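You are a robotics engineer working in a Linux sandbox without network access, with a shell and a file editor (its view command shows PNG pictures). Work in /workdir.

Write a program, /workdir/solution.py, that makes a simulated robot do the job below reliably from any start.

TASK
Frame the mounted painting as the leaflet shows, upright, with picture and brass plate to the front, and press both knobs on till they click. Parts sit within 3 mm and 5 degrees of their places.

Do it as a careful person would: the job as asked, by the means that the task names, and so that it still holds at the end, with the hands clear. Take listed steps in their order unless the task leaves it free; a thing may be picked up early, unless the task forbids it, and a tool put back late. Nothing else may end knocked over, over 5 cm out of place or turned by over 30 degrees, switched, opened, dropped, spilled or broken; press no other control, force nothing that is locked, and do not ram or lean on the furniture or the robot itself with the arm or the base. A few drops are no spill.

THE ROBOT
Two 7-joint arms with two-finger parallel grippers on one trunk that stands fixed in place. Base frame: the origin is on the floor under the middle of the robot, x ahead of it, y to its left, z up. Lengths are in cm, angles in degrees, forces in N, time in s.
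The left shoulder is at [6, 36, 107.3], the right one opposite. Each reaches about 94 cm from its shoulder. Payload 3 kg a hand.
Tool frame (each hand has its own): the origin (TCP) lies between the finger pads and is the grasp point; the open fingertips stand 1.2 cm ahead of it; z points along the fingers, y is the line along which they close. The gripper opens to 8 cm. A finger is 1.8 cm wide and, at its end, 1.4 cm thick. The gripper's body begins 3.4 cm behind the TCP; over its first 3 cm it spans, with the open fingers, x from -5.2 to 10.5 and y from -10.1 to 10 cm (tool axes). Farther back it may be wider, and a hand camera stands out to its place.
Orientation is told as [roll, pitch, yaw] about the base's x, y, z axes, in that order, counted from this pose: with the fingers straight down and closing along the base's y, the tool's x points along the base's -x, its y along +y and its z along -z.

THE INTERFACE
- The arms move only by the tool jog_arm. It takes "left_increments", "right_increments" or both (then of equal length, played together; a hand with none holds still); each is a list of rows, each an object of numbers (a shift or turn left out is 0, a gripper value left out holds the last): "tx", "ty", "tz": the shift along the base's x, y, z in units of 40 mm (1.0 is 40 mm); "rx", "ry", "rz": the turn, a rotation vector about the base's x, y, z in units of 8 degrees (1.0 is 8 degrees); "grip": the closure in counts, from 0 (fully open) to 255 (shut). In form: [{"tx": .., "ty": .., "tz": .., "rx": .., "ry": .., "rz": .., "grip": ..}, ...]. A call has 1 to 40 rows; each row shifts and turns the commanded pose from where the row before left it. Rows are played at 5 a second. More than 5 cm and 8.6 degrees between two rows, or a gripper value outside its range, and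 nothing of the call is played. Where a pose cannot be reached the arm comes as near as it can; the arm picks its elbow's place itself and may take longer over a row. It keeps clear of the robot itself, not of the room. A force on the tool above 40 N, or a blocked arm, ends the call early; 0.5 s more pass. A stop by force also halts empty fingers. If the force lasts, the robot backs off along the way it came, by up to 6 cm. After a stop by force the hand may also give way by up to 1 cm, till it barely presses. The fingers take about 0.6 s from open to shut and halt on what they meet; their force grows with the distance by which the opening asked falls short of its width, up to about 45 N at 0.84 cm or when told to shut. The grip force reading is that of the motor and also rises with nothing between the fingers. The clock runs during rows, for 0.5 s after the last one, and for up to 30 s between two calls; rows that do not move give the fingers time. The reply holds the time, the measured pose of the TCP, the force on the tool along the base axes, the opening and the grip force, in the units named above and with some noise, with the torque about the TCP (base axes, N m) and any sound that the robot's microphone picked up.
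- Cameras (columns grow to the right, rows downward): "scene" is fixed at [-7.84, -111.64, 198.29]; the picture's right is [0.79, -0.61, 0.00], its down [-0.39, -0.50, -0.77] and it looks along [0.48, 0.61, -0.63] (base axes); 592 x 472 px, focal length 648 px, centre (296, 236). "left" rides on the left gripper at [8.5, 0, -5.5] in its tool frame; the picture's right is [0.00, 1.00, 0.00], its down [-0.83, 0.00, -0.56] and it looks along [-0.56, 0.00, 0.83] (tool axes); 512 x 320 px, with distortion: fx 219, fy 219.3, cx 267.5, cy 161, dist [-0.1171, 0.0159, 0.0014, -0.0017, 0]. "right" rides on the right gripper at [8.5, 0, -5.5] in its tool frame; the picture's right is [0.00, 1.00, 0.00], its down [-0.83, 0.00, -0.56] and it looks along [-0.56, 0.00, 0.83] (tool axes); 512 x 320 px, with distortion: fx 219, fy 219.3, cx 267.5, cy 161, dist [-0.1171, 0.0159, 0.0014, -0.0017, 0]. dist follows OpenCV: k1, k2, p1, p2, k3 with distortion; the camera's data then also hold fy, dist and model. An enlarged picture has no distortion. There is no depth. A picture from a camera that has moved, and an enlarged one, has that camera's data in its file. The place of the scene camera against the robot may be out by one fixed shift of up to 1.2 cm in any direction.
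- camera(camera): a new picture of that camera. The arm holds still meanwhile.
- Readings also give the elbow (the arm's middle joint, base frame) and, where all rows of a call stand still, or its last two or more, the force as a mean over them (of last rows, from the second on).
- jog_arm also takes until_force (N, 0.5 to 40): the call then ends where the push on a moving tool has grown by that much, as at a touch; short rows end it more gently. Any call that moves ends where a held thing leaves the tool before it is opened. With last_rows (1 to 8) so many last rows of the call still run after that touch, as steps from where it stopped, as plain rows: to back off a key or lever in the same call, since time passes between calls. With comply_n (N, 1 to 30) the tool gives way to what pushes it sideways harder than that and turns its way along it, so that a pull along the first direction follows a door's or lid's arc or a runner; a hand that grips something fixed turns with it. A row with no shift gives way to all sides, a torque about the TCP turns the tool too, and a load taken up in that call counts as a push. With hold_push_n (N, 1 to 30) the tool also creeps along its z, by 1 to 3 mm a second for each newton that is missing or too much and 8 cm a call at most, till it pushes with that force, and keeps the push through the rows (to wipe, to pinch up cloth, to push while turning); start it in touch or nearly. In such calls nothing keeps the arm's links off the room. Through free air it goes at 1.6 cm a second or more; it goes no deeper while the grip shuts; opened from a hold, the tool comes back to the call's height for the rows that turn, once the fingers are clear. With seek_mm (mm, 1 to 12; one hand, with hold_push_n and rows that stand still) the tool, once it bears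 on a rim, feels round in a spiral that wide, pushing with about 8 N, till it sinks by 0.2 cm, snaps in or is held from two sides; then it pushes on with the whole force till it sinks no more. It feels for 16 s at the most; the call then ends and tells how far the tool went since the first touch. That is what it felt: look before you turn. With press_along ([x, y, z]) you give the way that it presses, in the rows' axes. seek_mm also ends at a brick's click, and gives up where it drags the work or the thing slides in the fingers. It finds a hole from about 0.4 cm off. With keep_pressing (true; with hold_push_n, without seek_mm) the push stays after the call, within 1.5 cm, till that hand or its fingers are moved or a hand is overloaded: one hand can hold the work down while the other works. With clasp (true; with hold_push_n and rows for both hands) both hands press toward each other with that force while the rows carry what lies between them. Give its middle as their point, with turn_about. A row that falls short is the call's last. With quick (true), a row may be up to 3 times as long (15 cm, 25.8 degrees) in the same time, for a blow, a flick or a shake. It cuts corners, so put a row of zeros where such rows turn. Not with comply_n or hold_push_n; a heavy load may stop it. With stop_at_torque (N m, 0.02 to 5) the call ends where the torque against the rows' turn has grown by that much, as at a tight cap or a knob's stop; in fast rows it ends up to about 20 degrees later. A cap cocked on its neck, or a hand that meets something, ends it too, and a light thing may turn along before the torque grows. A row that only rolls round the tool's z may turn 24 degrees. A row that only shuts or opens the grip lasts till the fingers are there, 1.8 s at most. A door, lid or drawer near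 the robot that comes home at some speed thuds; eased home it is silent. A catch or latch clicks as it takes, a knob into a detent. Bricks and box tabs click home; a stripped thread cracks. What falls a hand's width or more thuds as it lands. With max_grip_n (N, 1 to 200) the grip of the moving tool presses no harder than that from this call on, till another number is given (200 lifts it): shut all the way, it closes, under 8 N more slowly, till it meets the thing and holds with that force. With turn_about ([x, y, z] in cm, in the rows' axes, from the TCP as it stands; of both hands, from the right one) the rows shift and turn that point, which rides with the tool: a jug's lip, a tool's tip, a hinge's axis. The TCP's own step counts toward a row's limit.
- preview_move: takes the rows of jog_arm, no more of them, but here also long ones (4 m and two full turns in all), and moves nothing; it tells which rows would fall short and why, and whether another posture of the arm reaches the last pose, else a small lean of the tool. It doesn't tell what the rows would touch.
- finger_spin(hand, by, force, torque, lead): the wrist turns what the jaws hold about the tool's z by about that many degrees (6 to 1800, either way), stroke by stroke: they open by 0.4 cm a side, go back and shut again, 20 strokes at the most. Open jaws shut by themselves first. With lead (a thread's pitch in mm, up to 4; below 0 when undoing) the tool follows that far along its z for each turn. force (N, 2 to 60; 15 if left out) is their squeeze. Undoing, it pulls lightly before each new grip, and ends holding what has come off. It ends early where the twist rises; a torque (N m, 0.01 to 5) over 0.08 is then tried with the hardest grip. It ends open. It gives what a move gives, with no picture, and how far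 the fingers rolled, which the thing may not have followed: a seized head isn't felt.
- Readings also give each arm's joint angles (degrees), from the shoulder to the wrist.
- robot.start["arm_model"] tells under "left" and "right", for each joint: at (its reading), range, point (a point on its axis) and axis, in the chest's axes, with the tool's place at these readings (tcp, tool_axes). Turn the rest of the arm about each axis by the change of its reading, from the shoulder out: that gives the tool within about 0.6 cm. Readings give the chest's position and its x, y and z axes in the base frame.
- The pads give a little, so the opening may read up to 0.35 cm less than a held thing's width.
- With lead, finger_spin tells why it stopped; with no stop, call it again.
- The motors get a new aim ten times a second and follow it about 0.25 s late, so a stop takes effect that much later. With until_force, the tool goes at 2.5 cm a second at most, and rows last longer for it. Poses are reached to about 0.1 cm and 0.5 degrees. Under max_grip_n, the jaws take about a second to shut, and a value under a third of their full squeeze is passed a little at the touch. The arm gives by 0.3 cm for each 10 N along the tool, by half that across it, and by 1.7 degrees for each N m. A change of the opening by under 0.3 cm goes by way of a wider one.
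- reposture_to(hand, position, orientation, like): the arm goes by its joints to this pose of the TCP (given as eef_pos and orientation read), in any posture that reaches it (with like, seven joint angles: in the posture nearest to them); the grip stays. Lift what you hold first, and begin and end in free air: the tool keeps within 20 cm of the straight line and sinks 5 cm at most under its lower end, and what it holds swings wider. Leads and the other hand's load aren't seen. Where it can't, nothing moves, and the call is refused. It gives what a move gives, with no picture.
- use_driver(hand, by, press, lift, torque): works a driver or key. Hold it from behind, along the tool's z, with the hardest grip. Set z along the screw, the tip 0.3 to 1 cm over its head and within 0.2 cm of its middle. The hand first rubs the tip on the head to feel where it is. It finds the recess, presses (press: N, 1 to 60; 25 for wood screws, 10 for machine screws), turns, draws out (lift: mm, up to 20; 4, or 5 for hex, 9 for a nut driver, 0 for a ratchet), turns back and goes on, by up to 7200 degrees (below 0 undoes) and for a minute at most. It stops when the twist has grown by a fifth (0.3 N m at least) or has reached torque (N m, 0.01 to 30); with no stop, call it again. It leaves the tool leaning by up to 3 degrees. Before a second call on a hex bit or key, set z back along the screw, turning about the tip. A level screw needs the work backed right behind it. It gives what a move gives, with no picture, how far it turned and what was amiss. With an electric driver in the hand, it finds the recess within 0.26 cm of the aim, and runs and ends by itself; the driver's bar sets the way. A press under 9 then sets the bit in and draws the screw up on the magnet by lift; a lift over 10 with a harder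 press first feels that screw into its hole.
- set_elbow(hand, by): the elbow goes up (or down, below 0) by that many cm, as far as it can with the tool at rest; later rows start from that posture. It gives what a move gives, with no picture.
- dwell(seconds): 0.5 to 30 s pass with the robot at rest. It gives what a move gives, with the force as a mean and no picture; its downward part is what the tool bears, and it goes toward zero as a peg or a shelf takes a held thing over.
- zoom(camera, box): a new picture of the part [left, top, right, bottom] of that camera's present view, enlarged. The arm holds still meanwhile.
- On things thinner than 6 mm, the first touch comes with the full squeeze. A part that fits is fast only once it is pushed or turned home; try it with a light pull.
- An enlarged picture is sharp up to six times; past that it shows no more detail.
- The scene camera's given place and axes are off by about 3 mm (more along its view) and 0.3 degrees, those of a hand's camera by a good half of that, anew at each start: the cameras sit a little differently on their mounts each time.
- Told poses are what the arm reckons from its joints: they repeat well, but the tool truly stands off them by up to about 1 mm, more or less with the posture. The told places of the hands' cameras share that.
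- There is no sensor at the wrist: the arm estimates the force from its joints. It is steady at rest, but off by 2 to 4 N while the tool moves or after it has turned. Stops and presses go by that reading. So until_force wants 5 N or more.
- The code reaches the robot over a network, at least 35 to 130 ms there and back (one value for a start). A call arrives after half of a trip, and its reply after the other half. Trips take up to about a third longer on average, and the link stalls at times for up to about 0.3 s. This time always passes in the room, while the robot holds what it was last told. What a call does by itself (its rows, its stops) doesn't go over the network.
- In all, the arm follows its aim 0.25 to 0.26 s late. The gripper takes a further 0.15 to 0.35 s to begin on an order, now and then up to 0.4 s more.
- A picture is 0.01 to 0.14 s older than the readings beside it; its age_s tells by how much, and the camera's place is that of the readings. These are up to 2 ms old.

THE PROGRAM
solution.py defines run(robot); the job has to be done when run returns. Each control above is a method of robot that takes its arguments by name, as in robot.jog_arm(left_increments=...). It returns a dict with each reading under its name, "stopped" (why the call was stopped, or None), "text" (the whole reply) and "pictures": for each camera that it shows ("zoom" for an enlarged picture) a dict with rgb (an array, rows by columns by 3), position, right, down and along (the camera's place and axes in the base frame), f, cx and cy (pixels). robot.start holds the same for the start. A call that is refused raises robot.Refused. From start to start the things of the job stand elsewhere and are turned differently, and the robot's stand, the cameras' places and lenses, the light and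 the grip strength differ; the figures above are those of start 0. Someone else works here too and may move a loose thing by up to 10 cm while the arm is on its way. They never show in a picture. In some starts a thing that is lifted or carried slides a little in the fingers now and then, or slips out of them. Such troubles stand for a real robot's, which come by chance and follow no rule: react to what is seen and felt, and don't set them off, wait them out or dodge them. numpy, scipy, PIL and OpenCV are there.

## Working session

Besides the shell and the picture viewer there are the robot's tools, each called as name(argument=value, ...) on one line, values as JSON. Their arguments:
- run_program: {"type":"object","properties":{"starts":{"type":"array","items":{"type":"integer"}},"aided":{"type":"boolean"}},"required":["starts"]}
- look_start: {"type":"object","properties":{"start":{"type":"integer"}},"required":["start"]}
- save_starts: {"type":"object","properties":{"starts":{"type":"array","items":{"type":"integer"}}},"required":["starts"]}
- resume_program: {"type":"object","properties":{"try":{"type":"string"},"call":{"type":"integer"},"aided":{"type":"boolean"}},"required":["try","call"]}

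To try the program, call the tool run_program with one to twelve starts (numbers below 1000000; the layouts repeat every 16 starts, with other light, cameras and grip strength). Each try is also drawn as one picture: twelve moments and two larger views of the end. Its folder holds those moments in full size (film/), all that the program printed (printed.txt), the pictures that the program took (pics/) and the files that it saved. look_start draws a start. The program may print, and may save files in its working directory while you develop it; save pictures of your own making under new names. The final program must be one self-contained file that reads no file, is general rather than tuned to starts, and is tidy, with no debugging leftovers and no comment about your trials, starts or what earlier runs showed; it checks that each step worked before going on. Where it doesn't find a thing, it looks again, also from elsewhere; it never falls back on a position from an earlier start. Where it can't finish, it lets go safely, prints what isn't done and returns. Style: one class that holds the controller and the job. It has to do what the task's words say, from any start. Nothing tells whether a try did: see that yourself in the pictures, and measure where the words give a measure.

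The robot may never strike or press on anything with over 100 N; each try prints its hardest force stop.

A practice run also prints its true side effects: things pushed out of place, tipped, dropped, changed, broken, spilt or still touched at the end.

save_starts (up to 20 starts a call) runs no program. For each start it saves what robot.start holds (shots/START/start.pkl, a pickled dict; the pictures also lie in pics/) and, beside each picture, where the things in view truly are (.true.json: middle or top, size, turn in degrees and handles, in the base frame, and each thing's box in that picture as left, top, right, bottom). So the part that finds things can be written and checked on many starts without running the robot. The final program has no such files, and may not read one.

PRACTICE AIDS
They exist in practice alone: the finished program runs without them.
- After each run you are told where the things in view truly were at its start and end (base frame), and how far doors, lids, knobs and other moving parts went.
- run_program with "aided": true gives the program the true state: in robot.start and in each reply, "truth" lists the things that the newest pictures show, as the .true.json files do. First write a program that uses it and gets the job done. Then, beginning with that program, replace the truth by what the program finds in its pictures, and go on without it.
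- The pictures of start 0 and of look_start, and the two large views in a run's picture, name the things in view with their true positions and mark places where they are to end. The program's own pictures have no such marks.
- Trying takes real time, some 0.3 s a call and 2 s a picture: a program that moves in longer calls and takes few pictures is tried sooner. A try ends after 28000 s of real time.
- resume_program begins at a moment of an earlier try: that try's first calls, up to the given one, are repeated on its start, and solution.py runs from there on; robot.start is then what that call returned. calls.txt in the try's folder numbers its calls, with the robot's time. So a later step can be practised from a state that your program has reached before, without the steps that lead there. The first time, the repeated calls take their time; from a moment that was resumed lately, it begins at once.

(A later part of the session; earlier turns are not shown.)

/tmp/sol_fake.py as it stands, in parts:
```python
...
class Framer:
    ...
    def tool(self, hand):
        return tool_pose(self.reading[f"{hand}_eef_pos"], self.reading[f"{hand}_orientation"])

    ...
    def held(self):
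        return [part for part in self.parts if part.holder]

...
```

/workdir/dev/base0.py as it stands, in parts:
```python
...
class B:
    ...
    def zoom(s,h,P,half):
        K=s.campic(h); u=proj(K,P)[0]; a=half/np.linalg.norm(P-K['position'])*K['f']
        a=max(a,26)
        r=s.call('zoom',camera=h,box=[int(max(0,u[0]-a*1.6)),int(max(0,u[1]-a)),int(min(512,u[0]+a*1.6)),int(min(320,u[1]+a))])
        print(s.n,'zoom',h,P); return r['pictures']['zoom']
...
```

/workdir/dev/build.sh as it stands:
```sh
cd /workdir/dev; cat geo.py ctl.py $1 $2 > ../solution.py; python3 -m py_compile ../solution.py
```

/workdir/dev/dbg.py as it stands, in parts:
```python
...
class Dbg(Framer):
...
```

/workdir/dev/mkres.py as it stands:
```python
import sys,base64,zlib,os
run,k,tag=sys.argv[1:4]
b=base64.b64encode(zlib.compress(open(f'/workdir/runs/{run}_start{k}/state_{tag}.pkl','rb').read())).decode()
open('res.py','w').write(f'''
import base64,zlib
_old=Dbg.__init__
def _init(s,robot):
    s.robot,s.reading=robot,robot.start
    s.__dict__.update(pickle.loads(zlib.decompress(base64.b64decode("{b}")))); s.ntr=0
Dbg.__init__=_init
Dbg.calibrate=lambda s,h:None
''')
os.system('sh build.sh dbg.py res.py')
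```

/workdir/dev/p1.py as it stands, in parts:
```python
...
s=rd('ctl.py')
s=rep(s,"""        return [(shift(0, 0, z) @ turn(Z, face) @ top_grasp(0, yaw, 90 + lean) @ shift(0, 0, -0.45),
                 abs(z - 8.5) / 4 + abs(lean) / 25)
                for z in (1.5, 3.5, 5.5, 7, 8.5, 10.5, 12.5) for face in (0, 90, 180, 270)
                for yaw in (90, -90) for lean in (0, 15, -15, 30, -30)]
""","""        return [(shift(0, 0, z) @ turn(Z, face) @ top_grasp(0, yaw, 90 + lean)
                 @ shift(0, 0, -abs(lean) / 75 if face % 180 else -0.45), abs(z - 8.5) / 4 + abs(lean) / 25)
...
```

run_program(starts=[110,112,113,114,115,116,117,118,119,120,121,122])

```text
start 110: the program ran to its end; ended at 2168 s after 1296 calls; force stops 0; side effects: fr painting holder tipped; picture: runs/037_start110/film.png
truly, at the start (base frame, cm): frame plinth middle [83.1, -14.8, 76.2], turned -107.0 degrees; grooved post middle [74.9, -0.7, 76.6], turned -90.0 degrees; grooved post middle [71.5, -32.1, 76.6], turned -104.0 degrees; clear pane middle [70.2, -43.4, 84.5], turned -60.0 degrees; window mount middle [70.4, 11.2, 84.5], turned -68.0 degrees; mounted painting middle [94.5, -41.1, 84.5], turned -85.0 degrees; backing board middle [83.4, 6.7, 84.5], turned -66.0 degrees; top rail middle [60.6, -17.0, 75.7], turned -84.0 degrees; brass knob middle [66.3, -10.8, 76.1], turned -87.0 degrees; brass knob middle [69.8, -23.6, 76.1], turned -58.0 degrees; slotted block middle [70.2, 11.1, 76.3], turned -68.0 degrees; slotted block middle [70.4, -43.3, 76.3], turned -60.0 degrees
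truly, at the end (base frame, cm): frame plinth middle [64.5, -5.9, 76.2], turned -94.0 degrees; grooved post middle [65.1, 1.0, 86.6], turned -94.0 degrees; grooved post middle [64.0, -12.8, 86.6], turned 86.0 degrees; clear pane middle [63.6, -5.8, 86.3], turned -95.0 degrees; window mount middle [64.2, -5.9, 86.3], turned -95.0 degrees; mounted painting middle [64.9, -6.0, 86.3], turned -95.0 degrees; backing board middle [65.5, -6.0, 86.3], turned -94.0 degrees; top rail middle [64.5, -5.9, 96.0], turned -94.0 degrees; brass knob middle [60.0, -35.9, 76.1], turned -176.0 degrees; brass knob middle [82.0, -30.0, 76.1], turned -58.0 degrees
[121 213s] TROUBLE the knob is not where it was ['grip', 'grip', 'refind', 'hush', 'refind']
[284 464s] TROUBLE the post slipped out of the right hand ['present', 'fetch', 'pick', 'glide', 'check_loads']
[541 822s]    m0541_094_pane_best 0.99 [ 0.45 -0.01  2.49  0.02 -0.06 -0.01] NOTE slid
[615 933s] TROUBLE the fingers missed the knob ['present', 'fetch', 'pick', 'grip', 'grip']
[688 1056s] NOTE work_free knob [ 82.   -30.11  76.1 ]
[688 1056s] TROUBLE no hand can get at the knob ['park', 'park', 'pick', 'grip', 'grip']
[755 1173s] NOTE work_free knob [ 81.85 -30.    76.1 ]
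[755 1173s] TROUBLE no hand can get at the knob ['park', 'park', 'pick', 'grip', 'grip']
[813 1280s] NOTE work_free knob [ 81.84 -29.95  76.1 ]
[813 1280s] TROUBLE no hand can get at the knob ['park', 'park', 'pick', 'grip', 'grip']
[873 1388s] NOTE work_free knob [ 81.8  -30.07  76.1 ]
[873 1388s] TROUBLE no hand can get at the knob ['park', 'park', 'pick', 'grip', 'grip']
[932 1497s] NOTE work_free knob [ 81.89 -29.99  76.1 ]
[932 1497s] TROUBLE no hand can get at the knob ['park', 'park', 'pick', 'grip', 'grip']
[994 1611s] NOTE work_free knob [ 81.86 -30.    76.1 ]
[994 1611s] TROUBLE no hand can get at the knob ['park', 'park', 'pick', 'grip', 'grip']
[1055 1726s] NOTE work_free knob [ 81.83 -29.89  76.1 ]
[1055 1726s] TROUBLE no hand can get at the knob ['park', 'park', 'pick', 'grip', 'grip']
[1119 1840s] NOTE work_free knob [ 81.93 -29.99  76.1 ]
[1119 1840s] TROUBLE no hand can get at the knob ['park', 'park', 'pick', 'grip', 'grip']
[1176 1944s] NOTE work_free knob [ 81.79 -29.96  76.1 ]
[1176 1944s] TROUBLE no hand can get at the knob ['park', 'park', 'pick', 'grip', 'grip']
[1238 2056s] NOTE work_free knob [ 81.9  -29.98  76.1 ]
[1238 2056s] TROUBLE no hand can get at the knob ['park', 'park', 'pick', 'grip', 'grip']
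[1296 2168s] NOTE work_free knob [ 81.92 -29.93  76.1 ]
[1296 2168s] TROUBLE no hand can get at the knob ['park', 'park', 'pick', 'grip', 'grip']
 undone ['knob', 'knob'] []

start 112: the program ran to its end; ended at 951 s after 658 calls; force stops 0; side effects: none; picture: runs/037_start112/film.png
truly, at the start (base frame, cm): frame plinth middle [83.1, -18.1, 76.2], turned -72.0 degrees; grooved post middle [82.2, -0.5, 76.6], turned -97.0 degrees; grooved post middle [75.9, -32.7, 76.6], turned -90.0 degrees; clear pane middle [68.7, -47.7, 84.5], turned -103.0 degrees; window mount middle [74.9, 18.5, 84.5], turned -85.0 degrees; mounted painting middle [84.6, -40.3, 84.5], turned -90.0 degrees; backing board middle [89.9, 10.3, 84.5], turned -100.0 degrees; top rail middle [61.5, -14.6, 75.7], turned -101.0 degrees; brass knob middle [68.2, -11.0, 76.1], turned -82.0 degrees; brass knob middle [72.3, -21.7, 76.1], turned -74.0 degrees; slotted block middle [74.7, 18.5, 76.3], turned -85.0 degrees; slotted block middle [68.9, -47.7, 76.3], turned -103.0 degrees
truly, at the end (base frame, cm): frame plinth middle [65.3, -6.6, 76.2], turned -88.0 degrees; grooved post middle [65.1, 0.4, 86.6], turned -88.0 degrees; grooved post middle [65.5, -13.5, 86.6], turned 92.0 degrees; clear pane middle [64.3, -6.6, 86.3], turned -88.0 degrees; window mount middle [65.0, -6.6, 86.3], turned -88.0 degrees; mounted painting middle [65.6, -6.6, 86.3], turned -88.0 degrees; backing board middle [66.3, -6.5, 86.3], turned -88.0 degrees; top rail middle [65.3, -6.6, 96.0], turned -88.0 degrees; brass knob middle [65.1, 0.4, 97.8], turned -73.0 degrees; brass knob middle [65.5, -13.5, 97.8], turned -132.0 degrees
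The painting is framed.
[184 320s]    m0184_027_post_best 0.8 [ 1.72 -0.    0.04 -0.    0.14 -0.  ] NOTE slid
 undone [] []

start 113: the program ran to its end; ended at 2015 s after 1207 calls; force stops 0; side effects: none; picture: runs/037_start113/film.png
truly, at the start (base frame, cm): frame plinth middle [77.9, -19.0, 76.2], turned -92.0 degrees; grooved post middle [70.6, 2.7, 76.6], turned -117.0 degrees; grooved post middle [71.7, -36.6, 76.6], turned -98.0 degrees; clear pane middle [76.4, -55.0, 84.5], turned -93.0 degrees; window mount middle [72.0, 16.9, 84.5], turned -65.0 degrees; mounted painting middle [91.5, -26.3, 84.5], turned -99.0 degrees; backing board middle [86.8, 10.1, 84.5], turned -97.0 degrees; top rail middle [62.9, -14.8, 75.7], turned -94.0 degrees; brass knob middle [68.3, -11.7, 76.1], turned -103.0 degrees; brass knob middle [69.9, -17.0, 76.1], turned -98.0 degrees; slotted block middle [71.8, 16.8, 76.3], turned -65.0 degrees; slotted block middle [76.6, -55.0, 76.3], turned -93.0 degrees; slotted block middle [91.4, -26.2, 76.3], turned -99.0 degrees; slotted block middle [86.6, 10.1, 76.3], turned -97.0 degrees
truly, at the end (base frame, cm): frame plinth middle [64.5, -6.5, 76.2], turned -94.0 degrees; grooved post middle [65.0, 0.4, 86.6], turned -94.0 degrees; grooved post middle [63.9, -13.4, 86.6], turned 86.0 degrees; clear pane middle [75.2, 8.5, 77.2], turned 175.0 degrees; window mount middle [64.1, -6.5, 86.3], turned -94.0 degrees; mounted painting middle [64.7, -6.5, 86.3], turned -94.0 degrees; backing board middle [65.4, -6.6, 86.3], turned -94.0 degrees; top rail middle [64.0, -50.1, 75.7], turned -94.0 degrees; brass knob middle [70.0, -32.2, 76.1], turned -103.0 degrees; brass knob middle [68.0, -66.0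, 76.1], turned -119.0 degrees
[150 256s] TROUBLE the fingers missed the plinth ['place_plinth', '<genexpr>', 'drag']
[209 359s]    m0209_029_post_best 0.9 [-1.85  0.    0.1   0.    0.28 -0.  ] NOTE slid
[469 726s] NOTE ['heard: thud', 'stopped (right hand): the held thing left the tool; the commanded pose is now the measured one']
[470 728s] TROUBLE the pane slipped out of the right hand ['present', 'travel', '<genexpr>', 'swing', 'check_loads']
[538 835s] TROUBLE the pane is nowhere to be seen []
[600 941s] TROUBLE the pane is nowhere to be seen []
[658 1042s] TROUBLE the pane is nowhere to be seen []
[719 1147s] TROUBLE the pane is nowhere to be seen []
[786 1304s] TROUBLE the pane is nowhere to be seen []
[848 1413s] TROUBLE the pane is nowhere to be seen []
[909 1515s] TROUBLE the pane is nowhere to be seen []
[969 1615s] TROUBLE the pane is nowhere to be seen []
[1034 1723s] TROUBLE the pane is nowhere to be seen []
[1090 1811s] TROUBLE the pane is nowhere to be seen []
[1149 1911s] TROUBLE the pane is nowhere to be seen []
[1207 2015s] TROUBLE the pane is nowhere to be seen []
 undone ['pane', 'rail', 'knob', 'knob'] []

start 114: the program ran to its end; ended at 944 s after 630 calls; force stops 0; side effects: none; picture: runs/037_start114/film.png
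truly, at the start (base frame, cm): frame plinth middle [80.0, -16.7, 76.2], turned -103.0 degrees; grooved post middle [76.3, -1.7, 76.6], turned -88.0 degrees; grooved post middle [77.9, -33.1, 76.6], turned -97.0 degrees; clear pane middle [67.9, -46.3, 84.5], turned -112.0 degrees; window mount middle [67.1, 13.9, 84.5], turned -93.0 degrees; mounted painting middle [84.1, -45.2, 84.5], turned -67.0 degrees; backing board middle [87.5, 6.7, 84.5], turned -96.0 degrees; top rail middle [60.4, -17.6, 75.7], turned -104.0 degrees; brass knob middle [70.6, -6.9, 76.1], turned -87.0 degrees; brass knob middle [67.7, -12.8, 76.1], turned -61.0 degrees; slotted block middle [66.9, 13.9, 76.3], turned -93.0 degrees; slotted block middle [68.1, -46.3, 76.3], turned -112.0 degrees; slotted block middle [87.4, 6.8, 76.3], turned -96.0 degrees; slotted block middle [84.0, -45.3, 76.3], turned -67.0 degrees
truly, at the end (base frame, cm): frame plinth middle [64.4, -6.1, 76.2], turned -91.0 degrees; grooved post middle [64.3, -13.0, 86.6], turned 90.0 degrees; grooved post middle [64.4, 0.8, 86.6], turned -90.0 degrees; clear pane middle [63.4, -6.1, 86.3], turned -91.0 degrees; window mount middle [64.0, -6.1, 86.3], turned -90.0 degrees; mounted painting middle [64.7, -6.1, 86.3], turned -91.0 degrees; backing board middle [65.4, -6.1, 86.3], turned -90.0 degrees; top rail middle [64.3, -6.1, 96.0], turned -91.0 degrees; brass knob middle [64.4, 0.8, 97.8], turned 93.0 degrees; brass knob middle [64.3, -13.0, 97.8], turned -75.0 degrees
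The painting is framed.
 undone [] []

start 115: the program ran to its end; ended at 915 s after 608 calls; force stops 0; side effects: none; picture: runs/037_start115/film.png
truly, at the start (base frame, cm): frame plinth middle [81.8, -17.7, 76.2], turned -105.0 degrees; grooved post middle [70.9, 2.6, 76.6], turned -87.0 degrees; grooved post middle [76.2, -32.9, 76.6], turned -91.0 degrees; clear pane middle [65.6, -41.2, 84.5], turned -128.0 degrees; window mount middle [75.7, 13.2, 84.5], turned -84.0 degrees; mounted painting middle [84.7, -45.2, 84.5], turned -120.0 degrees; backing board middle [88.5, 6.1, 84.5], turned -76.0 degrees; top rail middle [63.8, -17.1, 75.7], turned -94.0 degrees; brass knob middle [70.5, -14.0, 76.1], turned -78.0 degrees; brass knob middle [72.0, -24.3, 76.1], turned -93.0 degrees; slotted block middle [75.6, 13.2, 76.3], turned -84.0 degrees; slotted block middle [65.7, -41.2, 76.3], turned -128.0 degrees; slotted block middle [88.4, 6.1, 76.3], turned -76.0 degrees
truly, at the end (base frame, cm): frame plinth middle [64.3, -6.1, 76.2], turned -92.0 degrees; grooved post middle [64.6, 0.8, 86.6], turned -92.0 degrees; grooved post middle [64.1, -13.0, 86.6], turned 88.0 degrees; clear pane middle [63.3, -6.0, 86.3], turned -92.0 degrees; window mount middle [64.0, -6.1, 86.3], turned -92.0 degrees; mounted painting middle [64.7, -6.1, 86.3], turned -92.0 degrees; backing board middle [65.3, -6.1, 86.3], turned -92.0 degrees; top rail middle [64.4, -6.1, 96.0], turned -92.0 degrees; brass knob middle [64.6, 0.8, 97.8], turned 41.0 degrees; brass knob middle [64.1, -13.0, 97.8], turned -4.0 degrees
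The painting is framed.
[183 317s]    m0183_029_post_best 0.72 [ 1.67  0.   -0.58  0.    7.07 -0.  ] NOTE slid
 undone [] []

start 116: the program ran to its end; ended at 1265 s after 828 calls; force stops 0; side effects: none; picture: runs/037_start116/film.png
truly, at the start (base frame, cm): frame plinth middle [79.8, -15.3, 76.2], turned -103.0 degrees; grooved post middle [74.3, -1.4, 76.6], turned -91.0 degrees; grooved post middle [76.4, -30.7, 76.6], turned -95.0 degrees; clear pane middle [77.7, -42.9, 84.5], turned -87.0 degrees; window mount middle [71.5, 9.4, 84.5], turned -130.0 degrees; mounted painting middle [86.3, -42.4, 84.5], turned -86.0 degrees; backing board middle [89.0, 6.3, 84.5], turned -97.0 degrees; top rail middle [60.4, -24.8, 75.7], turned -95.0 degrees; brass knob middle [67.5, -11.5, 76.1], turned -115.0 degrees; brass knob middle [69.3, -22.5, 76.1], turned -87.0 degrees; slotted block middle [71.4, 9.5, 76.3], turned -130.0 degrees; slotted block middle [88.8, 6.3, 76.3], turned -97.0 degrees; slotted block middle [77.9, -42.9, 76.3], turned -87.0 degrees; slotted block middle [86.2, -42.4, 76.3], turned -86.0 degrees
truly, at the end (base frame, cm): frame plinth middle [64.1, -8.1, 76.2], turned -90.0 degrees; grooved post middle [64.1, -1.1, 86.6], turned -90.0 degrees; grooved post middle [64.1, -15.0, 86.6], turned 90.0 degrees; clear pane middle [63.0, -8.1, 86.3], turned -90.0 degrees; window mount middle [63.7, -8.0, 86.3], turned -90.0 degrees; mounted painting middle [64.3, -8.0, 86.3], turned -90.0 degrees; backing board middle [65.0, -8.0, 86.3], turned -90.0 degrees; top rail middle [64.0, -8.0, 96.0], turned -90.0 degrees; brass knob middle [64.1, -1.1, 97.8], turned 178.0 degrees; brass knob middle [64.1, -15.0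, 97.8], turned -137.0 degrees
The painting is framed.
[141 238s] TROUBLE something lies where nothing was ['place_plinth', 'park', 'park']
[251 431s] TROUBLE the post slipped out of the right hand ['present', 'fetch', 'pick', 'glide', 'check_loads']
[614 970s] TROUBLE the rail slipped out of the right hand ['present', 'travel', '<genexpr>', 'swing', 'check_loads']
 undone [] []

start 117: the program ran to its end; ended at 1015 s after 684 calls; force stops 0; side effects: none; picture: runs/037_start117/film.png
truly, at the start (base frame, cm): frame plinth middle [80.0, -16.2, 76.2], turned -81.0 degrees; grooved post middle [75.9, -0.7, 76.6], turned -90.0 degrees; grooved post middle [69.5, -34.0, 76.6], turned -110.0 degrees; clear pane middle [82.1, -56.3, 84.5], turned -61.0 degrees; window mount middle [76.6, 24.7, 84.5], turned -116.0 degrees; mounted painting middle [87.6, -42.7, 84.5], turned -108.0 degrees; backing board middle [86.5, 7.3, 84.5], turned -88.0 degrees; top rail middle [60.2, -13.2, 75.7], turned -98.0 degrees; brass knob middle [67.1, -13.0, 76.1], turned -73.0 degrees; brass knob middle [67.5, -21.1, 76.1], turned -71.0 degrees; slotted block middle [76.4, 24.8, 76.3], turned -116.0 degrees; slotted block middle [87.5, -42.7, 76.3], turned -108.0 degrees
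truly, at the end (base frame, cm): frame plinth middle [63.9, -7.0, 76.2], turned -87.0 degrees; grooved post middle [63.6, 0.0, 86.6], turned -87.0 degrees; grooved post middle [64.3, -13.9, 86.6], turned 93.0 degrees; clear pane middle [62.9, -7.0, 86.3], turned -87.0 degrees; window mount middle [63.6, -7.0, 86.3], turned -87.0 degrees; mounted painting middle [64.2, -6.9, 86.3], turned -87.0 degrees; backing board middle [64.9, -6.9, 86.3], turned -87.0 degrees; top rail middle [64.0, -7.0, 96.0], turned -87.0 degrees; brass knob middle [64.3, -13.9, 97.8], turned -10.0 degrees; brass knob middle [63.6, 0.0, 97.8], turned 21.0 degrees
The painting is framed.
[177 298s] TROUBLE the post slipped out of the left hand ['meet', 'travel', '<genexpr>', 'swing', 'check_loads']
[240 404s]    m0240_036_post_best 0.81 [-0.74  0.   -0.14  0.   -0.14  0.01] NOTE slid
[381 595s] NOTE wedged
[382 600s] TROUBLE the board jams in its grooves ['install', 'install', 'push_home']
 undone [] []

start 118: the program ran to its end; ended at 1032 s after 695 calls; force stops 0; side effects: none; picture: runs/037_start118/film.png
truly, at the start (base frame, cm): frame plinth middle [80.7, -16.3, 76.2], turned -78.0 degrees; grooved post middle [75.9, -0.7, 76.6], turned -90.0 degrees; grooved post middle [73.9, -36.0, 76.6], turned -91.0 degrees; clear pane middle [78.0, -54.2, 84.5], turned -77.0 degrees; window mount middle [65.7, 9.5, 84.5], turned -118.0 degrees; mounted painting middle [95.5, -34.2, 84.5], turned -121.0 degrees; backing board middle [84.7, 6.9, 84.5], turned -104.0 degrees; top rail middle [62.0, -13.3, 75.7], turned -70.0 degrees; brass knob middle [71.2, -7.5, 76.1], turned -76.0 degrees; brass knob middle [70.7, -18.7, 76.1], turned -87.0 degrees; slotted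 block middle [65.5, 9.6, 76.3], turned -118.0 degrees
truly, at the end (base frame, cm): frame plinth middle [64.2, -9.2, 76.2], turned -90.0 degrees; grooved post middle [64.2, -16.1, 86.6], turned 90.0 degrees; grooved post middle [64.2, -2.3, 86.6], turned -90.0 degrees; clear pane middle [63.2, -9.2, 86.3], turned -90.0 degrees; window mount middle [63.9, -9.2, 86.3], turned -90.0 degrees; mounted painting middle [64.5, -9.2, 86.3], turned -90.0 degrees; backing board middle [65.2, -9.2, 86.3], turned -90.0 degrees; top rail middle [64.2, -9.2, 96.0], turned -90.0 degrees; brass knob middle [64.2, -2.3, 97.8], turned -89.0 degrees; brass knob middle [64.2, -16.1, 97.8], turned -135.0 degrees
The painting is framed.
[136 249s] TROUBLE the knob slipped out of the right hand ['set_down', 'travel', '<genexpr>', 'swing', 'check_loads']
 undone [] []

start 119: the program ran to its end; ended at 880 s after 605 calls; force stops 0; side effects: none; picture: runs/037_start119/film.png
truly, at the start (base frame, cm): frame plinth middle [82.9, -15.2, 76.2], turned -115.0 degrees; grooved post middle [75.9, -0.7, 76.6], turned -90.0 degrees; grooved post middle [70.6, -33.5, 76.6], turned -79.0 degrees; clear pane middle [66.0, -50.2, 84.5], turned -93.0 degrees; window mount middle [72.4, 15.2, 84.5], turned -124.0 degrees; mounted painting middle [93.0, -38.6, 84.5], turned -68.0 degrees; backing board middle [85.1, 7.3, 84.5], turned -77.0 degrees; top rail middle [60.6, -18.6, 75.7], turned -82.0 degrees; brass knob middle [71.2, -11.0, 76.1], turned -69.0 degrees; brass knob middle [70.8, -21.2, 76.1], turned -82.0 degrees; slotted block middle [72.3, 15.3, 76.3], turned -124.0 degrees; slotted block middle [66.1, -50.2, 76.3], turned -93.0 degrees
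truly, at the end (base frame, cm): frame plinth middle [65.5, -6.2, 76.2], turned -95.0 degrees; grooved post middle [66.0, 0.7, 86.6], turned -95.0 degrees; grooved post middle [64.9, -13.1, 86.6], turned 85.0 degrees; clear pane middle [64.6, -6.1, 86.3], turned -94.0 degrees; window mount middle [65.1, -6.1, 86.3], turned -95.0 degrees; mounted painting middle [65.8, -6.2, 86.3], turned -94.0 degrees; backing board middle [66.5, -6.2, 86.3], turned -95.0 degrees; top rail middle [65.4, -6.2, 96.0], turned -94.0 degrees; brass knob middle [66.0, 0.7, 97.8], turned 15.0 degrees; brass knob middle [64.9, -13.1, 97.8], turned -47.0 degrees
The painting is framed.
 undone [] []

start 120: the program ran to its end; ended at 2005 s after 1182 calls; force stops 0; side effects: none; picture: runs/037_start120/film.png
truly, at the start (base frame, cm): frame plinth middle [79.6, -14.7, 76.2], turned -106.0 degrees; grooved post middle [77.2, -0.6, 76.6], turned -89.0 degrees; grooved post middle [70.0, -30.9, 76.6], turned -87.0 degrees; clear pane middle [65.1, -42.4, 84.5], turned -126.0 degrees; window mount middle [66.5, 22.0, 84.5], turned -88.0 degrees; mounted painting middle [82.5, -43.1, 84.5], turned -92.0 degrees; backing board middle [84.8, 8.9, 84.5], turned -66.0 degrees; top rail middle [60.1, -17.3, 75.7], turned -92.0 degrees; brass knob middle [67.9, -8.2, 76.1], turned -119.0 degrees; brass knob middle [68.1, -15.3, 76.1], turned -82.0 degrees; slotted block middle [66.4, 22.0, 76.3], turned -88.0 degrees; slotted block middle [65.3, -42.4, 76.3], turned -126.0 degrees; slotted block middle [84.7, 8.8, 76.3], turned -66.0 degrees
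truly, at the end (base frame, cm): frame plinth middle [64.6, -6.4, 76.2], turned -89.0 degrees; grooved post middle [64.4, 0.6, 86.6], turned -89.0 degrees; grooved post middle [64.7, -13.3, 86.6], turned 91.0 degrees; clear pane middle [71.4, -47.1, 84.5], turned -126.0 degrees; window mount middle [82.6, 13.6, 76.6], turned -91.0 degrees; mounted painting middle [64.8, -6.4, 86.3], turned -89.0 degrees; backing board middle [65.5, -6.3, 86.3], turned -89.0 degrees; top rail middle [76.0, -60.0, 75.7], turned -93.0 degrees; brass knob middle [60.0, -26.0, 76.1], turned -119.0 degrees; brass knob middle [67.9, -65.1, 76.0], turned -114.0 degrees
[143 249s] NOTE ['heard: thud']
[144 251s] TROUBLE the knob slipped out of the right hand ['set_down', 'travel', '<genexpr>', 'swing', 'check_loads']
[239 416s]    m0239_032_post_best 0.66 [  1.53  -0.    -0.45   0.   -10.62   0.  ] NOTE slid
[450 709s] TROUBLE the mount slipped out of the left hand ['present', 'travel', '<genexpr>', 'swing', 'check_loads']
[517 824s] TROUBLE the mount is nowhere to be seen []
[580 935s] TROUBLE the mount is nowhere to be seen []
[638 1041s] TROUBLE the mount is nowhere to be seen []
[700 1152s] TROUBLE the mount is nowhere to be seen []
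[761 1261s] TROUBLE the mount is nowhere to be seen []
[821 1368s] TROUBLE the mount is nowhere to be seen []
[881 1477s] TROUBLE the mount is nowhere to be seen []
[938 1580s] TROUBLE the mount is nowhere to be seen []
[995 1682s] TROUBLE the mount is nowhere to be seen []
[1059 1794s] TROUBLE the mount is nowhere to be seen []
[1121 1901s] TROUBLE the mount is nowhere to be seen []
[1182 2005s] TROUBLE the mount is nowhere to be seen []
 undone ['mount', 'pane', 'rail', 'knob', 'knob'] []

start 121: the program ran to its end; ended at 933 s after 619 calls; force stops 0; side effects: none; picture: runs/037_start121/film.png
truly, at the start (base frame, cm): frame plinth middle [77.6, -15.4, 76.2], turned -85.0 degrees; grooved post middle [67.5, 1.0, 76.6], turned -97.0 degrees; grooved post middle [75.2, -29.8, 76.6], turned -91.0 degrees; clear pane middle [70.4, -48.6, 84.5], turned -53.0 degrees; window mount middle [69.0, 19.4, 84.5], turned -75.0 degrees; mounted painting middle [83.3, -44.0, 84.5], turned -122.0 degrees; backing board middle [87.5, 7.1, 84.5], turned -95.0 degrees; top rail middle [59.9, -22.8, 75.7], turned -88.0 degrees; brass knob middle [65.5, -11.2, 76.1], turned -83.0 degrees; brass knob middle [65.8, -23.3, 76.1], turned -106.0 degrees; slotted block middle [68.9, 19.4, 76.3], turned -75.0 degrees; slotted block middle [87.4, 7.1, 76.3], turned -95.0 degrees; slotted block middle [70.6, -48.5, 76.3], turned -53.0 degrees
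truly, at the end (base frame, cm): frame plinth middle [65.1, -7.1, 76.2], turned -92.0 degrees; grooved post middle [65.3, -0.2, 86.6], turned -92.0 degrees; grooved post middle [64.8, -14.0, 86.6], turned 88.0 degrees; clear pane middle [64.1, -7.0, 86.3], turned -92.0 degrees; window mount middle [64.8, -7.1, 86.3], turned -92.0 degrees; mounted painting middle [65.4, -7.1, 86.3], turned -92.0 degrees; backing board middle [66.0, -7.1, 86.3], turned -92.0 degrees; top rail middle [65.1, -7.1, 96.0], turned -92.0 degrees; brass knob middle [64.8, -14.0, 97.8], turned -74.0 degrees; brass knob middle [65.3, -0.2, 97.8], turned -16.0 degrees
The painting is framed.
[127 225s] TROUBLE the knob is not where it was ['grip', 'grip', 'refind', 'hush', 'refind']
[219 390s]    m0219_031_post_best 0.71 [ 1.59 -0.   -0.63 -0.    6.87  0.  ] NOTE slid
 undone [] []

start 122: the program ran to its end; ended at 955 s after 611 calls; force stops 0; side effects: none; picture: runs/037_start122/film.png
truly, at the start (base frame, cm): frame plinth middle [79.0, -18.9, 76.2], turned -83.0 degrees; grooved post middle [72.3, -1.0, 76.6], turned -108.0 degrees; grooved post middle [76.8, -32.8, 76.6], turned -89.0 degrees; clear pane middle [80.0, -55.6, 84.5], turned -81.0 degrees; window mount middle [67.6, 11.1, 84.5], turned -64.0 degrees; mounted painting middle [86.2, -41.9, 84.5], turned -109.0 degrees; backing board middle [91.1, 5.6, 84.5], turned -119.0 degrees; top rail middle [59.8, -15.9, 75.7], turned -95.0 degrees; brass knob middle [69.9, -8.6, 76.1], turned -89.0 degrees; brass knob middle [68.1, -24.8, 76.1], turned -78.0 degrees; slotted block middle [67.4, 11.0, 76.3], turned -64.0 degrees; slotted block middle [91.0, 5.6, 76.3], turned -119.0 degrees
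truly, at the end (base frame, cm): frame plinth middle [65.1, -7.8, 76.2], turned -90.0 degrees; grooved post middle [65.1, -14.8, 86.6], turned 90.0 degrees; grooved post middle [65.1, -0.9, 86.6], turned -90.0 degrees; clear pane middle [64.1, -7.8, 86.3], turned -90.0 degrees; window mount middle [64.7, -7.8, 86.3], turned -90.0 degrees; mounted painting middle [65.4, -7.8, 86.3], turned -90.0 degrees; backing board middle [66.1, -7.8, 86.3], turned -90.0 degrees; top rail middle [65.0, -7.9, 96.0], turned -90.0 degrees; brass knob middle [65.1, -0.9, 97.8], turned -17.0 degrees; brass knob middle [65.1, -14.8, 97.8], turned -18.0 degrees
The painting is framed.
[71 139s] TROUBLE the fingers missed the rail ['park', 'park', 'pick', 'grip', 'grip']
[260 452s]    m0260_041_post_best 0.71 [ 1.4  -0.    0.08  0.    0.31 -0.  ] NOTE slid
[266 460s]    m0266_043_post_best 0.7 [ 3.55 -0.   -1.08  0.   10.36  0.  ] NOTE slid
 undone [] []
```

```bash
cd /workdir/dev; ./lg 037 113 455 472 200; echo; ./lg 037 120 430 452 200; echo; ./lg 037 110 440 690 170 | grep -v -E "fit m|settled" | head -70
```

```text
[463 715s] m0463_090_pane_refind 0.89 [-0.12 0.02 -0. 0.02 0.31 0.16] up 1.0
[465 720s] jog right {'uf': 9} [76.35, -55.01, 90.71] F [0.1, 0.1, 0.7] w 3.17 []
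[466 720s] m0466_091_pane_still 0.96 106 [-0. 0.03 -0. -0.01 -0.16 -0.08]
[467 721s] hold right pane at [-0. 0.02 15.1 ] z [-0. -0. -1.] w 0.16 tool [ 76.36 -55.02 90.7 ] q [ -17. 42. 2. 81. -2. 57. -101.]
[469 726s] rep right {} [73.09, -12.5, 103.29] F [0.2, 1.3, 1.0] w 0.0 ['heard: thud', 'stopped (right hand): the held thing left the tool; the commanded pose is now the measured one']
[469 726s] NOTE ['heard: thud', 'stopped (right hand): the held thing left the tool; the commanded pose is now the measured one']
[470 728s] TROUBLE the pane slipped out of the right hand ['present', 'travel', '<genexpr>', 'swing', 'check_loads']

[433 683s] fit m0433_077_plinth [('plinth', 0.95, 372, ([ 0.05, -0.01, -0. , -0.03, -0.09, 0.01]))] [([ 0. , 0.01, 0.07, -0.04, 0.14, -0.03])]
[433 683s] m0433_078_painting_best 1.08 [-0.06 0. 0.1 0.02 0.02 -0.06] 
[433 683s] seat painting [1.08 0.1 ]
[433 683s] === install mount
[433 683s] grip mount left (0, 0) [ 0. 0. 15.55] 1.3
[441 697s] m0441_079_mount_refind 0.97 [-0.16 -0.2 0. -0.04 0.14 -0.01] up 1.0
[443 701s] jog left {'uf': 9} [66.68, 21.9, 91.13] F [-3.1, -0.5, 2.4] w 3.17 []
[444 701s] m0444_080_mount_still 0.98 108 [ 0.03 -0.05 -0. 0. -0.01 0.11]
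[445 702s] hold left mount at [ 0. 0.05 15.5 ] z [ 0. 0. -1.] w 0.13 tool [66.68 21.9 91.1 ] q [ 8. 24. 5. 110. -2. 47. -73.]
[449 708s] rep left {} [74.29, 10.38, 102.95] F [-1.4, -0.7, 0.6] w 0.0 ['stopped (left hand): the held thing left the tool; the commanded pose is now the measured one']
[450 709s] TROUBLE the mount slipped out of the left hand ['present', 'travel', '<genexpr>', 'swing', 'check_loads']

[448 702s] m0448_070_painting_best 1.01 [ 0.01 -0.01 0.2 0.01 -0.08 -0.01] 
[450 707s] jog right {'uf': 8} [64.87, -5.77, 111.31] F [0.4, 0.6, 1.2] w 0.15 []
[453 707s] m0453_072_painting_best 1.03 [-0.06 -0.01 -0.05 0.02 0.07 -0. ] 
[460 716s] jog right {'uf': 6} [64.86, -6.53, 110.58] F [1.8, -0.7, -1.4] w 0.15 []
[461 719s] jog right {'uf': 8} [64.88, -5.97, 109.74] F [-0.4, -0.2, -0.4] w 0.15 []
[464 719s] m0464_074_painting_best 1.0 [-0. -0.01 -0.08 0.01 0.28 -0. ] 
[464 719s] TAP painting right [0. 0.] in depth 0.94 foot [ 0.05 -0.14] [-0.09 -0.16 0.3 ]
[465 725s] jog right {'uf': 9} [64.89, -5.82, 96.55] F [-2.0, 0.9, 1.4] w 0.15 []
[470 728s] m0470_079_painting_best 1.08 [-0.04 0. 0.12 0. 0.12 -0.04] 
[470 728s] seat painting [1.08 0.12]
[470 728s] === install mount
[470 728s] grip mount left (0, 0) [ 0. 0. 15.55] 1.1
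[477 739s] m0477_080_mount_refind 0.87 [ 0.01 -0.16 -0. 0.12 -0.29 0.22] up 1.0
[479 743s] jog left {'uf': 9} [70.52, 11.08, 91.12] F [1.2, -1.8, -1.2] w 3.17 []
[480 743s] m0480_081_mount_still 0.83 104 [-0.15 -0.06 0. -0.32 0.84 1.17]
[481 744s] hold left mount at [-0. 0.11 15.52] z [-0. 0.01 -1. ] w 0.15 tool [70.51 11.09 91.12] q [ 17. 36. 4. 91. -3. 55. -46.]
[493 758s] m0493_082_mount_best 1.0 [ 0.12 0.03 0.08 -0.03 0.42 0.02] 
[495 763s] jog left {'uf': 8} [64.13, -6.16, 111.41] F [1.3, -0.7, -0.6] w 0.15 []
[498 763s] m0498_084_mount_best 1.01 [-0.01 0.05 0.14 -0.05 0.3 0.02] 
[505 772s] jog left {'uf': 6} [64.3, -5.36, 110.82] F [0.6, 0.1, 0.2] w 0.15 []
[506 775s] jog left {'uf': 8} [64.19, -6.01, 110.01] F [0.1, -0.5, -0.2] w 0.15 []
[509 775s] m0509_086_mount_best 0.89 [-0.16 0.02 0.02 -0.02 -0.03 0.02] 
[509 775s] TAP mount left [0. 0.] in depth 0.75 foot [-0.02 0.03] [-0.23 0.22 0.23]
[510 782s] jog left {'uf': 9} [64.18, -6.11, 96.47] F [-0.1, 0.5, 0.2] w 0.15 []
[515 784s] m0515_091_mount_best 1.08 [-0.04 0. 0.1 -0. 0.08 -0.04] 
[515 784s] seat mount [1.08 0.1 ]
[515 784s] === install pane
[515 784s] grip pane right (0, 0) [ 0. 0. 15.1] 1.0
[523 799s] m0523_092_pane_refind 0.96 [-0.16 0.33 0. 0.24 -0.42 -0.05] up 1.0
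[525 803s] jog right {'uf': 9} [69.9, -43.16, 90.64] F [-0.8, -0.1, -1.3] w 3.23 []
[526 803s] m0526_093_pane_still 0.98 110 [ 0.03 -0.01 0. 0.02 -0.04 0.07]
[527 804s] hold right pane at [-0. 0. 15.05] z [ 0. 0.01 -1. ] w 0.17 tool [ 69.91 -43.15 90.65] q [ -2. 27. -5. 106. 4. 46. -129.]
[541 822s] m0541_094_pane_best 0.99 [ 0.45 -0.01 2.49 0.02 -0.06 -0.01] NOTE slid
[543 826s] jog right {'uf': 8} [63.64, -5.47, 113.37] F [0.0, 1.1, -1.0] w 0.15 []
[546 826s] m0546_096_pane_best 1.08 [ 0.15 0. 0.15 -0. 0.02 -0. ] 
[551 833s] jog right {'uf': 6} [63.52, -6.32, 112.55] F [-0.5, -1.3, 0.1] w 0.15 []
[552 836s] jog right {'uf': 8} [63.54, -5.65, 111.78] F [0.0, -0.5, -1.7] w 0.15 []
[555 836s] m0555_098_pane_best 1.08 [ 0.11 -0. 0.14 -0. -0.08 -0. ] 
[555 836s] TAP pane right [0. 0.] in depth 0.86 foot [-0.01 -0.09] [ 0.34 -0.11 0.05]
[556 844s] jog right {'uf': 9} [63.65, -5.43, 96.66] F [1.1, 0.4, 0.0] w 0.15 []
[561 846s] m0561_103_pane_best 1.08 [ 0.03 -0. 0.06 0.02 -0.07 -0.04] 
[561 846s] seat pane [1.08 0.06]
[561 846s] === install rail
[561 846s] grip rail right (0, 0) [0. 0. 1.5] 0.4
[571 868s] m0571_104_rail_refind 0.96 [ 0.01 0.3 0. -0. -0. -0.17] up 1.0
[573 872s] jog right {'uf': 9} [62.05, -56.01, 76.43] F [-1.3, -0.3, 1.1] w 5.6 []
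[574 872s] m0574_105_rail_still 0.88 90 [-0.01 0.02 -0. 0. 0. -0.06]
[575 874s] hold right rail at [-0. -0.04 1.44] z [ 0. 0. -1.] w 3.52 tool [ 62.07 -56.06 76.44] q [ -15. 38. -4. 115. 6. 28. -120.]
[587 893s] m0587_106_rail_best 1.07 [-0.02 0. 0.13 -0. -0.12 0.01] 
[589 897s] jog right {'uf': 8} [64.48, -5.89, 99.64] F [1.3, 0.4, 0.0] w 3.52 []
[591 897s] m0591_108_rail_best 1.0 [ 0.01 -0. 0.03 0. 0.06 0. ] 
[595 904s] jog right {'uf': 6} [64.5, -5.85, 98.32] F [0.1, -0.5, -1.5] w 3.52 []
[597 904s] m0597_110_rail_best 1.06 [-0. -0. 0.04 0. 0.13 0. ] 
[597 904s] TAP rail right [0. 0.] in depth 0.64 foot [-0.01 0.02] [-0.21 -0.03 -0.05]
[598 909s] jog right {'uf': 14} [64.57, -5.82, 96.72] F [-0.3, -0.3, -0.7] w 3.52 ['stopped in row 17 (right hand): TOUCH
[602 911s] m0602_114_rail_best 1.05 [ 0.01 -0.08 -0.15 0.04 -0. 0.23] 
[602 911s] seat rail [ 1.05 -0.15]
[602 911s] === install knob
[602 911s] grip knob right (0, 0) [0. 0. 1.55] 1.3
[612 927s] m0612_115_knob_refind 0.92 [-0.14 0.16 0. 0. 0. 0.62] up 1.0
[614 932s] jog right {'uf': 9} [82.04, -30.08, 78.42] F [-0.7, -1.3, 1.2] w 4.22 ['stopped in row 13 (right hand): TOUCH
[615 933s] TROUBLE the fingers missed the knob ['present', 'fetch', 'pick', 'grip', 'grip']
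[642 977s] SURVEY 14 [('leaflet', [108.4, -7.3, 88.2]), ('plinth', [64.5, -5.7, 76.0]), ('block', [70.3, -43.2, 76.3]), ('block', [70.2, 11.3, 76.3]), ('block', [82.8, 6.
[660 1010s] SURVEY 14 [('leaflet', [108.3, -7.4, 88.2]), ('plinth', [64.6, -5.7, 76.0]), ('block', [70.2, -43.2, 76.3]), ('block', [70.3, 11.3, 76.3]), ('block', [82.8, 6
[680 1043s] SURVEY 14 [('leaflet', [108.4, -7.3, 88.2]), ('plinth', [64.5, -5.7, 76.0]), ('block', [70.2, -43.2, 76.3]), ('block', [70.2, 11.2, 76.3]), ('block', [82.8, 6
[688 1056s] m0688_116_knob_refind 0.95 [ 0.11 -0.15 0. 0. 0. -0.93] up 1.0
[688 1056s] examined knob [ 82. -30.11 76.1 ] turned 1 up 1.0 [0.97, 0.98, 1.0, 1.0, 0.97, 0.99]
[688 1056s] === install knob
[688 1056s] === park knob [ 82. -30.11 76.1 ]
[688 1056s] NOTE work_free knob [ 82. -30.11 76.1 ]
```

View /workdir/runs/037_start110/film.png

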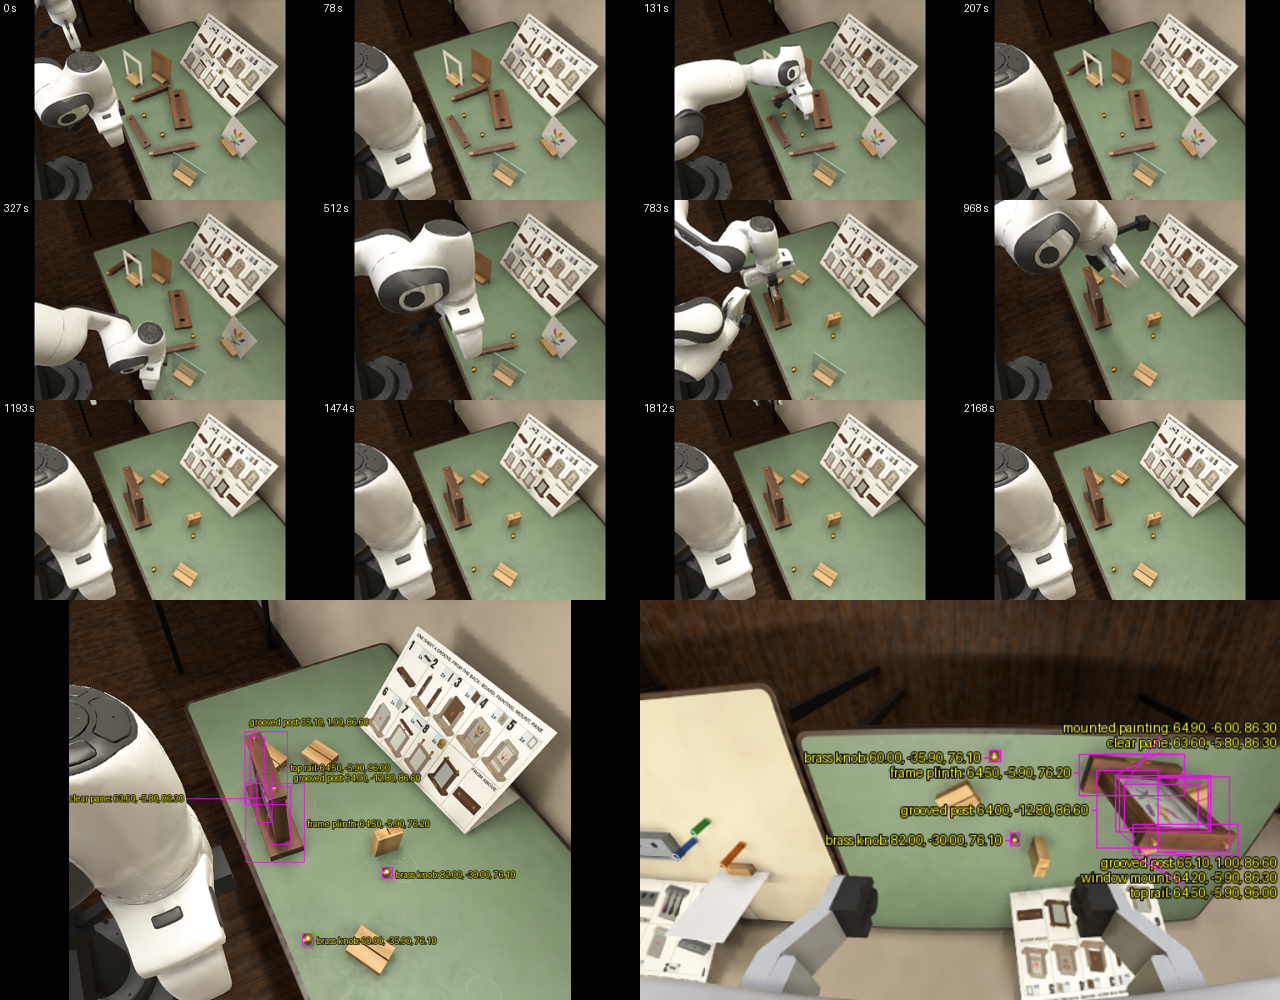

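```bash
cd /workdir/dev; ./lg 037 110 415 450 200; ls ../runs/037_start110/film; sed -n 425,447p ../runs/037_start110/calls.txt | tr '\n' ';'; grep -h -A8 "grip painting" ../runs/0[23]*_start{94,78,62,46,30,14}/log.txt 2>/dev/null | grep -E "grip painting|hold" | cut -c1-170
```

```text
[416 656s] m0416_062_board_best 1.08 [ 0.05 0.03 0.15 -0.03 0.25 0. ] 
[416 656s] fit m0416_063_board [('board', 1.0, 98, ([ 0.01, -0.01, 0.16, -0.21, 0. , 0. ])), ('plinth', 0.99, 271, ([ 0.03, 0.02, 0.05, -0.21, -0. , -0.03]))] [([ 0.03, 0.01, 0.14, -0.25, 0.01, 0.09])
[416 656s] fit m0416_064_post [('post', 0.97, 116, ([-0.01, 0.02, -0. , -0.05, 0.05, 1.19])), ('post', 0.98, 74, ([-0. , 0.01, -0. , 0.14, -0.01, -2.44]))] 
[416 656s] TAP board left [0. 0.] in depth 0.94 foot [-0.02 0.12] [ 0.31 0.14 -0.14]
[417 663s] jog left {'uf': 9} [65.47, -6.05, 96.59] F [2.3, 0.9, -1.4] w 0.23 []
[418 663s] fit m0418_065_post [('post', 0.98, 74, ([-0.03, 0.1 , -0. , 0.5 , -0.52, 1.06])), ('post', 1.0, 69, ([-0.04, 0.05, -0. , -0.12, -0.7 , -2.32]))] 
[422 665s] fit m0422_066_plinth [('plinth', 0.98, 311, ([ 0.02, -0.03, -0.03, 0.14, -0.05, 0.04]))] [([-0.02, -0.03, 0.01, 0.01, -0.09, 0.08])]
[422 665s] m0422_067_board_best 1.07 [-0.05 0. 0.04 0.02 0.06 -0.01] 
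[422 665s] seat board [1.07 0.04]
[422 665s] === install painting
[422 665s] grip painting right (0, 36) [ 0. 0. 15.1] 5.0
[431 680s] m0431_068_painting_refind 0.86 [-0.23 0.33 -0. 0.02 0.04 -0.68] up 1.0
[433 684s] jog right {'uf': 9} [94.97, -40.98, 90.37] F [-0.5, 1.1, 0.0] w 4.78 []
[434 684s] m0434_069_painting_still 0.83 97 [-0.02 0.02 0. -0.02 0.17 -0.28]
[435 687s] jog right {'uf': 9} [89.14, -41.44, 90.95] F [2.4, 3.4, 1.7] w 4.78 []
[436 688s] hold right painting at [-0. 0.02 15.13] z [-0. -0. -1.] w 0.15 tool [ 89.16 -41.43 90.98] q [ -7. 56. 5. 62. -1. 44. -99.]
[448 702s] m0448_070_painting_best 1.01 [ 0.01 -0.01 0.2 0.01 -0.08 -0.01] 
[448 702s] fit m0448_071_painting [('painting', 1.0, 75, ([-0. , -0.05, -0.06, 0.13, -0.01, 0. ])), ('plinth', 0.99, 358, ([ 0.03, 0.27, 0. , 0.11, 0.01, -0.25]))] [([-0.09, 0.06, 0.02, 0.08, 0.04, -0
[450 707s] jog right {'uf': 8} [64.87, -5.77, 111.31] F [0.4, 0.6, 1.2] w 0.15 []
00_0s.png
01_78s.png
02_131s.png
03_207s.png
04_327s.png
05_512s.png
06_783s.png
07_968s.png
08_1193s.png
09_1474s.png
10_1812s.png
11_2168s.png
425 671.8 s reposture_to;426 672.9 s jog_arm;427 674.1 s reposture_to;428 675.9 s reposture_to;429 677.8 s reposture_to;430 679.5 s reposture_to;431 679.6 s zoom;432 680.4 s jog_arm;433 683.8 s jog_arm;434 683.8 s zoom;435 686.8 s jog_arm;436 688.4 s jog_arm;437 690.5 s jog_arm;438 692.1 s reposture_to;439 693.2 s reposture_to;440 694.1 s reposture_to;441 695.0 s reposture_to;442 697.8 s reposture_to;443 699.3 s reposture_to;444 701.0 s reposture_to;445 702.5 s jog_arm;446 702.6 s zoom;447 702.6 s zoom;[414 675s]   grip painting right (0, 36) [ 0.   0.  15.1] 5.0
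[428 698s] hold right painting at [ 0.   -0.01 15.14] z [ 0.  0. -1.] w 0.14 tool [ 89.18 -41.39  90.98] q [  -7.   56.    4.   62.    0.   44. -100.]
[325 522s]   grip painting right (0, 36) [ 0.   0.  15.9] 4.4
[337 542s] hold right painting at [ 0.    0.02 15.91] z [ 0.    0.01 -1.  ] w 0.13 tool [ 89.02 -41.48  91.69] q [  -4.   54.   -1.   63.    6.   44. -103.]
[350 598s]   grip painting right (0, 36) [ 0.   0.  15.9] 4.6
[362 621s] hold right painting at [ 0.   -0.07 15.81] z [ 0.  0. -1.] w 0.15 tool [ 88.89 -41.53  91.56] q [  -7.   54.    4.   65.   -0.   43. -100.]
```

```bash
cd /workdir/dev; cat > film.py <<'E'

_send=Dbg.send
def send(s,control,**a):
    r=_send(s,control,**a)
    if control!='zoom' and s.held() and getattr(s,'shots',0)<8:
        s.shots=getattr(s,'shots',0)+1; h=s.held()[0].holder
        A=np.asarray(s.robot.zoom(camera="scene",box=BOX)["pictures"]["zoom"]["rgb"])[...,::-1]
        B=np.asarray(s.robot.camera(camera=h)["pictures"][h]["rgb"])[...,::-1]
        s.strip=getattr(s,'strip',[])+[np.vstack([cv2.resize(A,(400,320)),cv2.resize(B,(400,250))])]
        print(s.n,control,s.tool(h)[:3,3],s.tool(h)[:3,2],s.reading[h+'_force'])
        I=s.strip+[s.strip[0]*0]*8; cv2.imwrite('strip.png',np.vstack([np.hstack(I[:4]),np.hstack(I[4:8])]))
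        if s.shots==8: raise SystemError
    return r
Dbg.send=send
Dbg.take_stock=lambda s:None
BOX=[280,160,540,368]
E
python3 mkres.py 037 110 422; sh build.sh dbg.py res.py film.py; sed -n 418,424p ../runs/037_start110/calls.txt
```

```text
418 662.7 s zoom
419 663.9 s jog_arm
420 665.0 s jog_arm
421 665.1 s zoom
422 665.3 s zoom
423 668.3 s reposture_to
424 669.7 s reposture_to
```

resume_program(try="037_start110", call=420)

```text
start 110: the program ran to its end; ended at 1300 s after 417 calls; force stops 0; side effects: none; picture: runs/038_start110/film.png
truly, at the start (base frame, cm): frame plinth middle [83.1, -14.8, 76.2], turned -107.0 degrees; grooved post middle [74.9, -0.7, 76.6], turned -90.0 degrees; grooved post middle [71.5, -32.1, 76.6], turned -104.0 degrees; clear pane middle [70.2, -43.4, 84.5], turned -60.0 degrees; window mount middle [70.4, 11.2, 84.5], turned -68.0 degrees; mounted painting middle [94.5, -41.1, 84.5], turned -85.0 degrees; backing board middle [83.4, 6.7, 84.5], turned -66.0 degrees; top rail middle [60.6, -17.0, 75.7], turned -84.0 degrees; brass knob middle [66.3, -10.8, 76.1], turned -87.0 degrees; brass knob middle [69.8, -23.6, 76.1], turned -58.0 degrees; slotted block middle [70.2, 11.1, 76.3], turned -68.0 degrees; slotted block middle [70.4, -43.3, 76.3], turned -60.0 degrees
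truly, at the end (base frame, cm): frame plinth middle [64.6, -5.9, 76.2], turned -94.0 degrees; grooved post middle [65.1, 1.0, 86.6], turned -94.0 degrees; grooved post middle [64.0, -12.8, 86.6], turned 85.0 degrees; clear pane middle [63.6, -5.8, 86.3], turned -95.0 degrees; window mount middle [64.2, -5.9, 86.3], turned -95.0 degrees; mounted painting middle [64.9, -5.9, 86.3], turned -95.0 degrees; backing board middle [65.5, -6.0, 86.3], turned -95.0 degrees; top rail middle [64.5, -5.9, 96.0], turned -94.0 degrees; brass knob middle [65.1, 1.0, 97.8], turned 158.0 degrees; brass knob middle [64.0, -12.8, 97.8], turned -66.0 degrees
The painting is framed.
[560 850s]    m0560_094_pane_best 0.99 [ 0.18 -0.02  2.51  0.02 -0.1  -0.01] NOTE slid
[652 991s] TROUBLE the fingers missed the knob ['present', 'fetch', 'pick', 'grip', 'grip']
[696 1077s] TROUBLE the knob slipped out of the right hand ['park', 'park', 'pick', 'glide', 'check_loads']
 undone [] []
```

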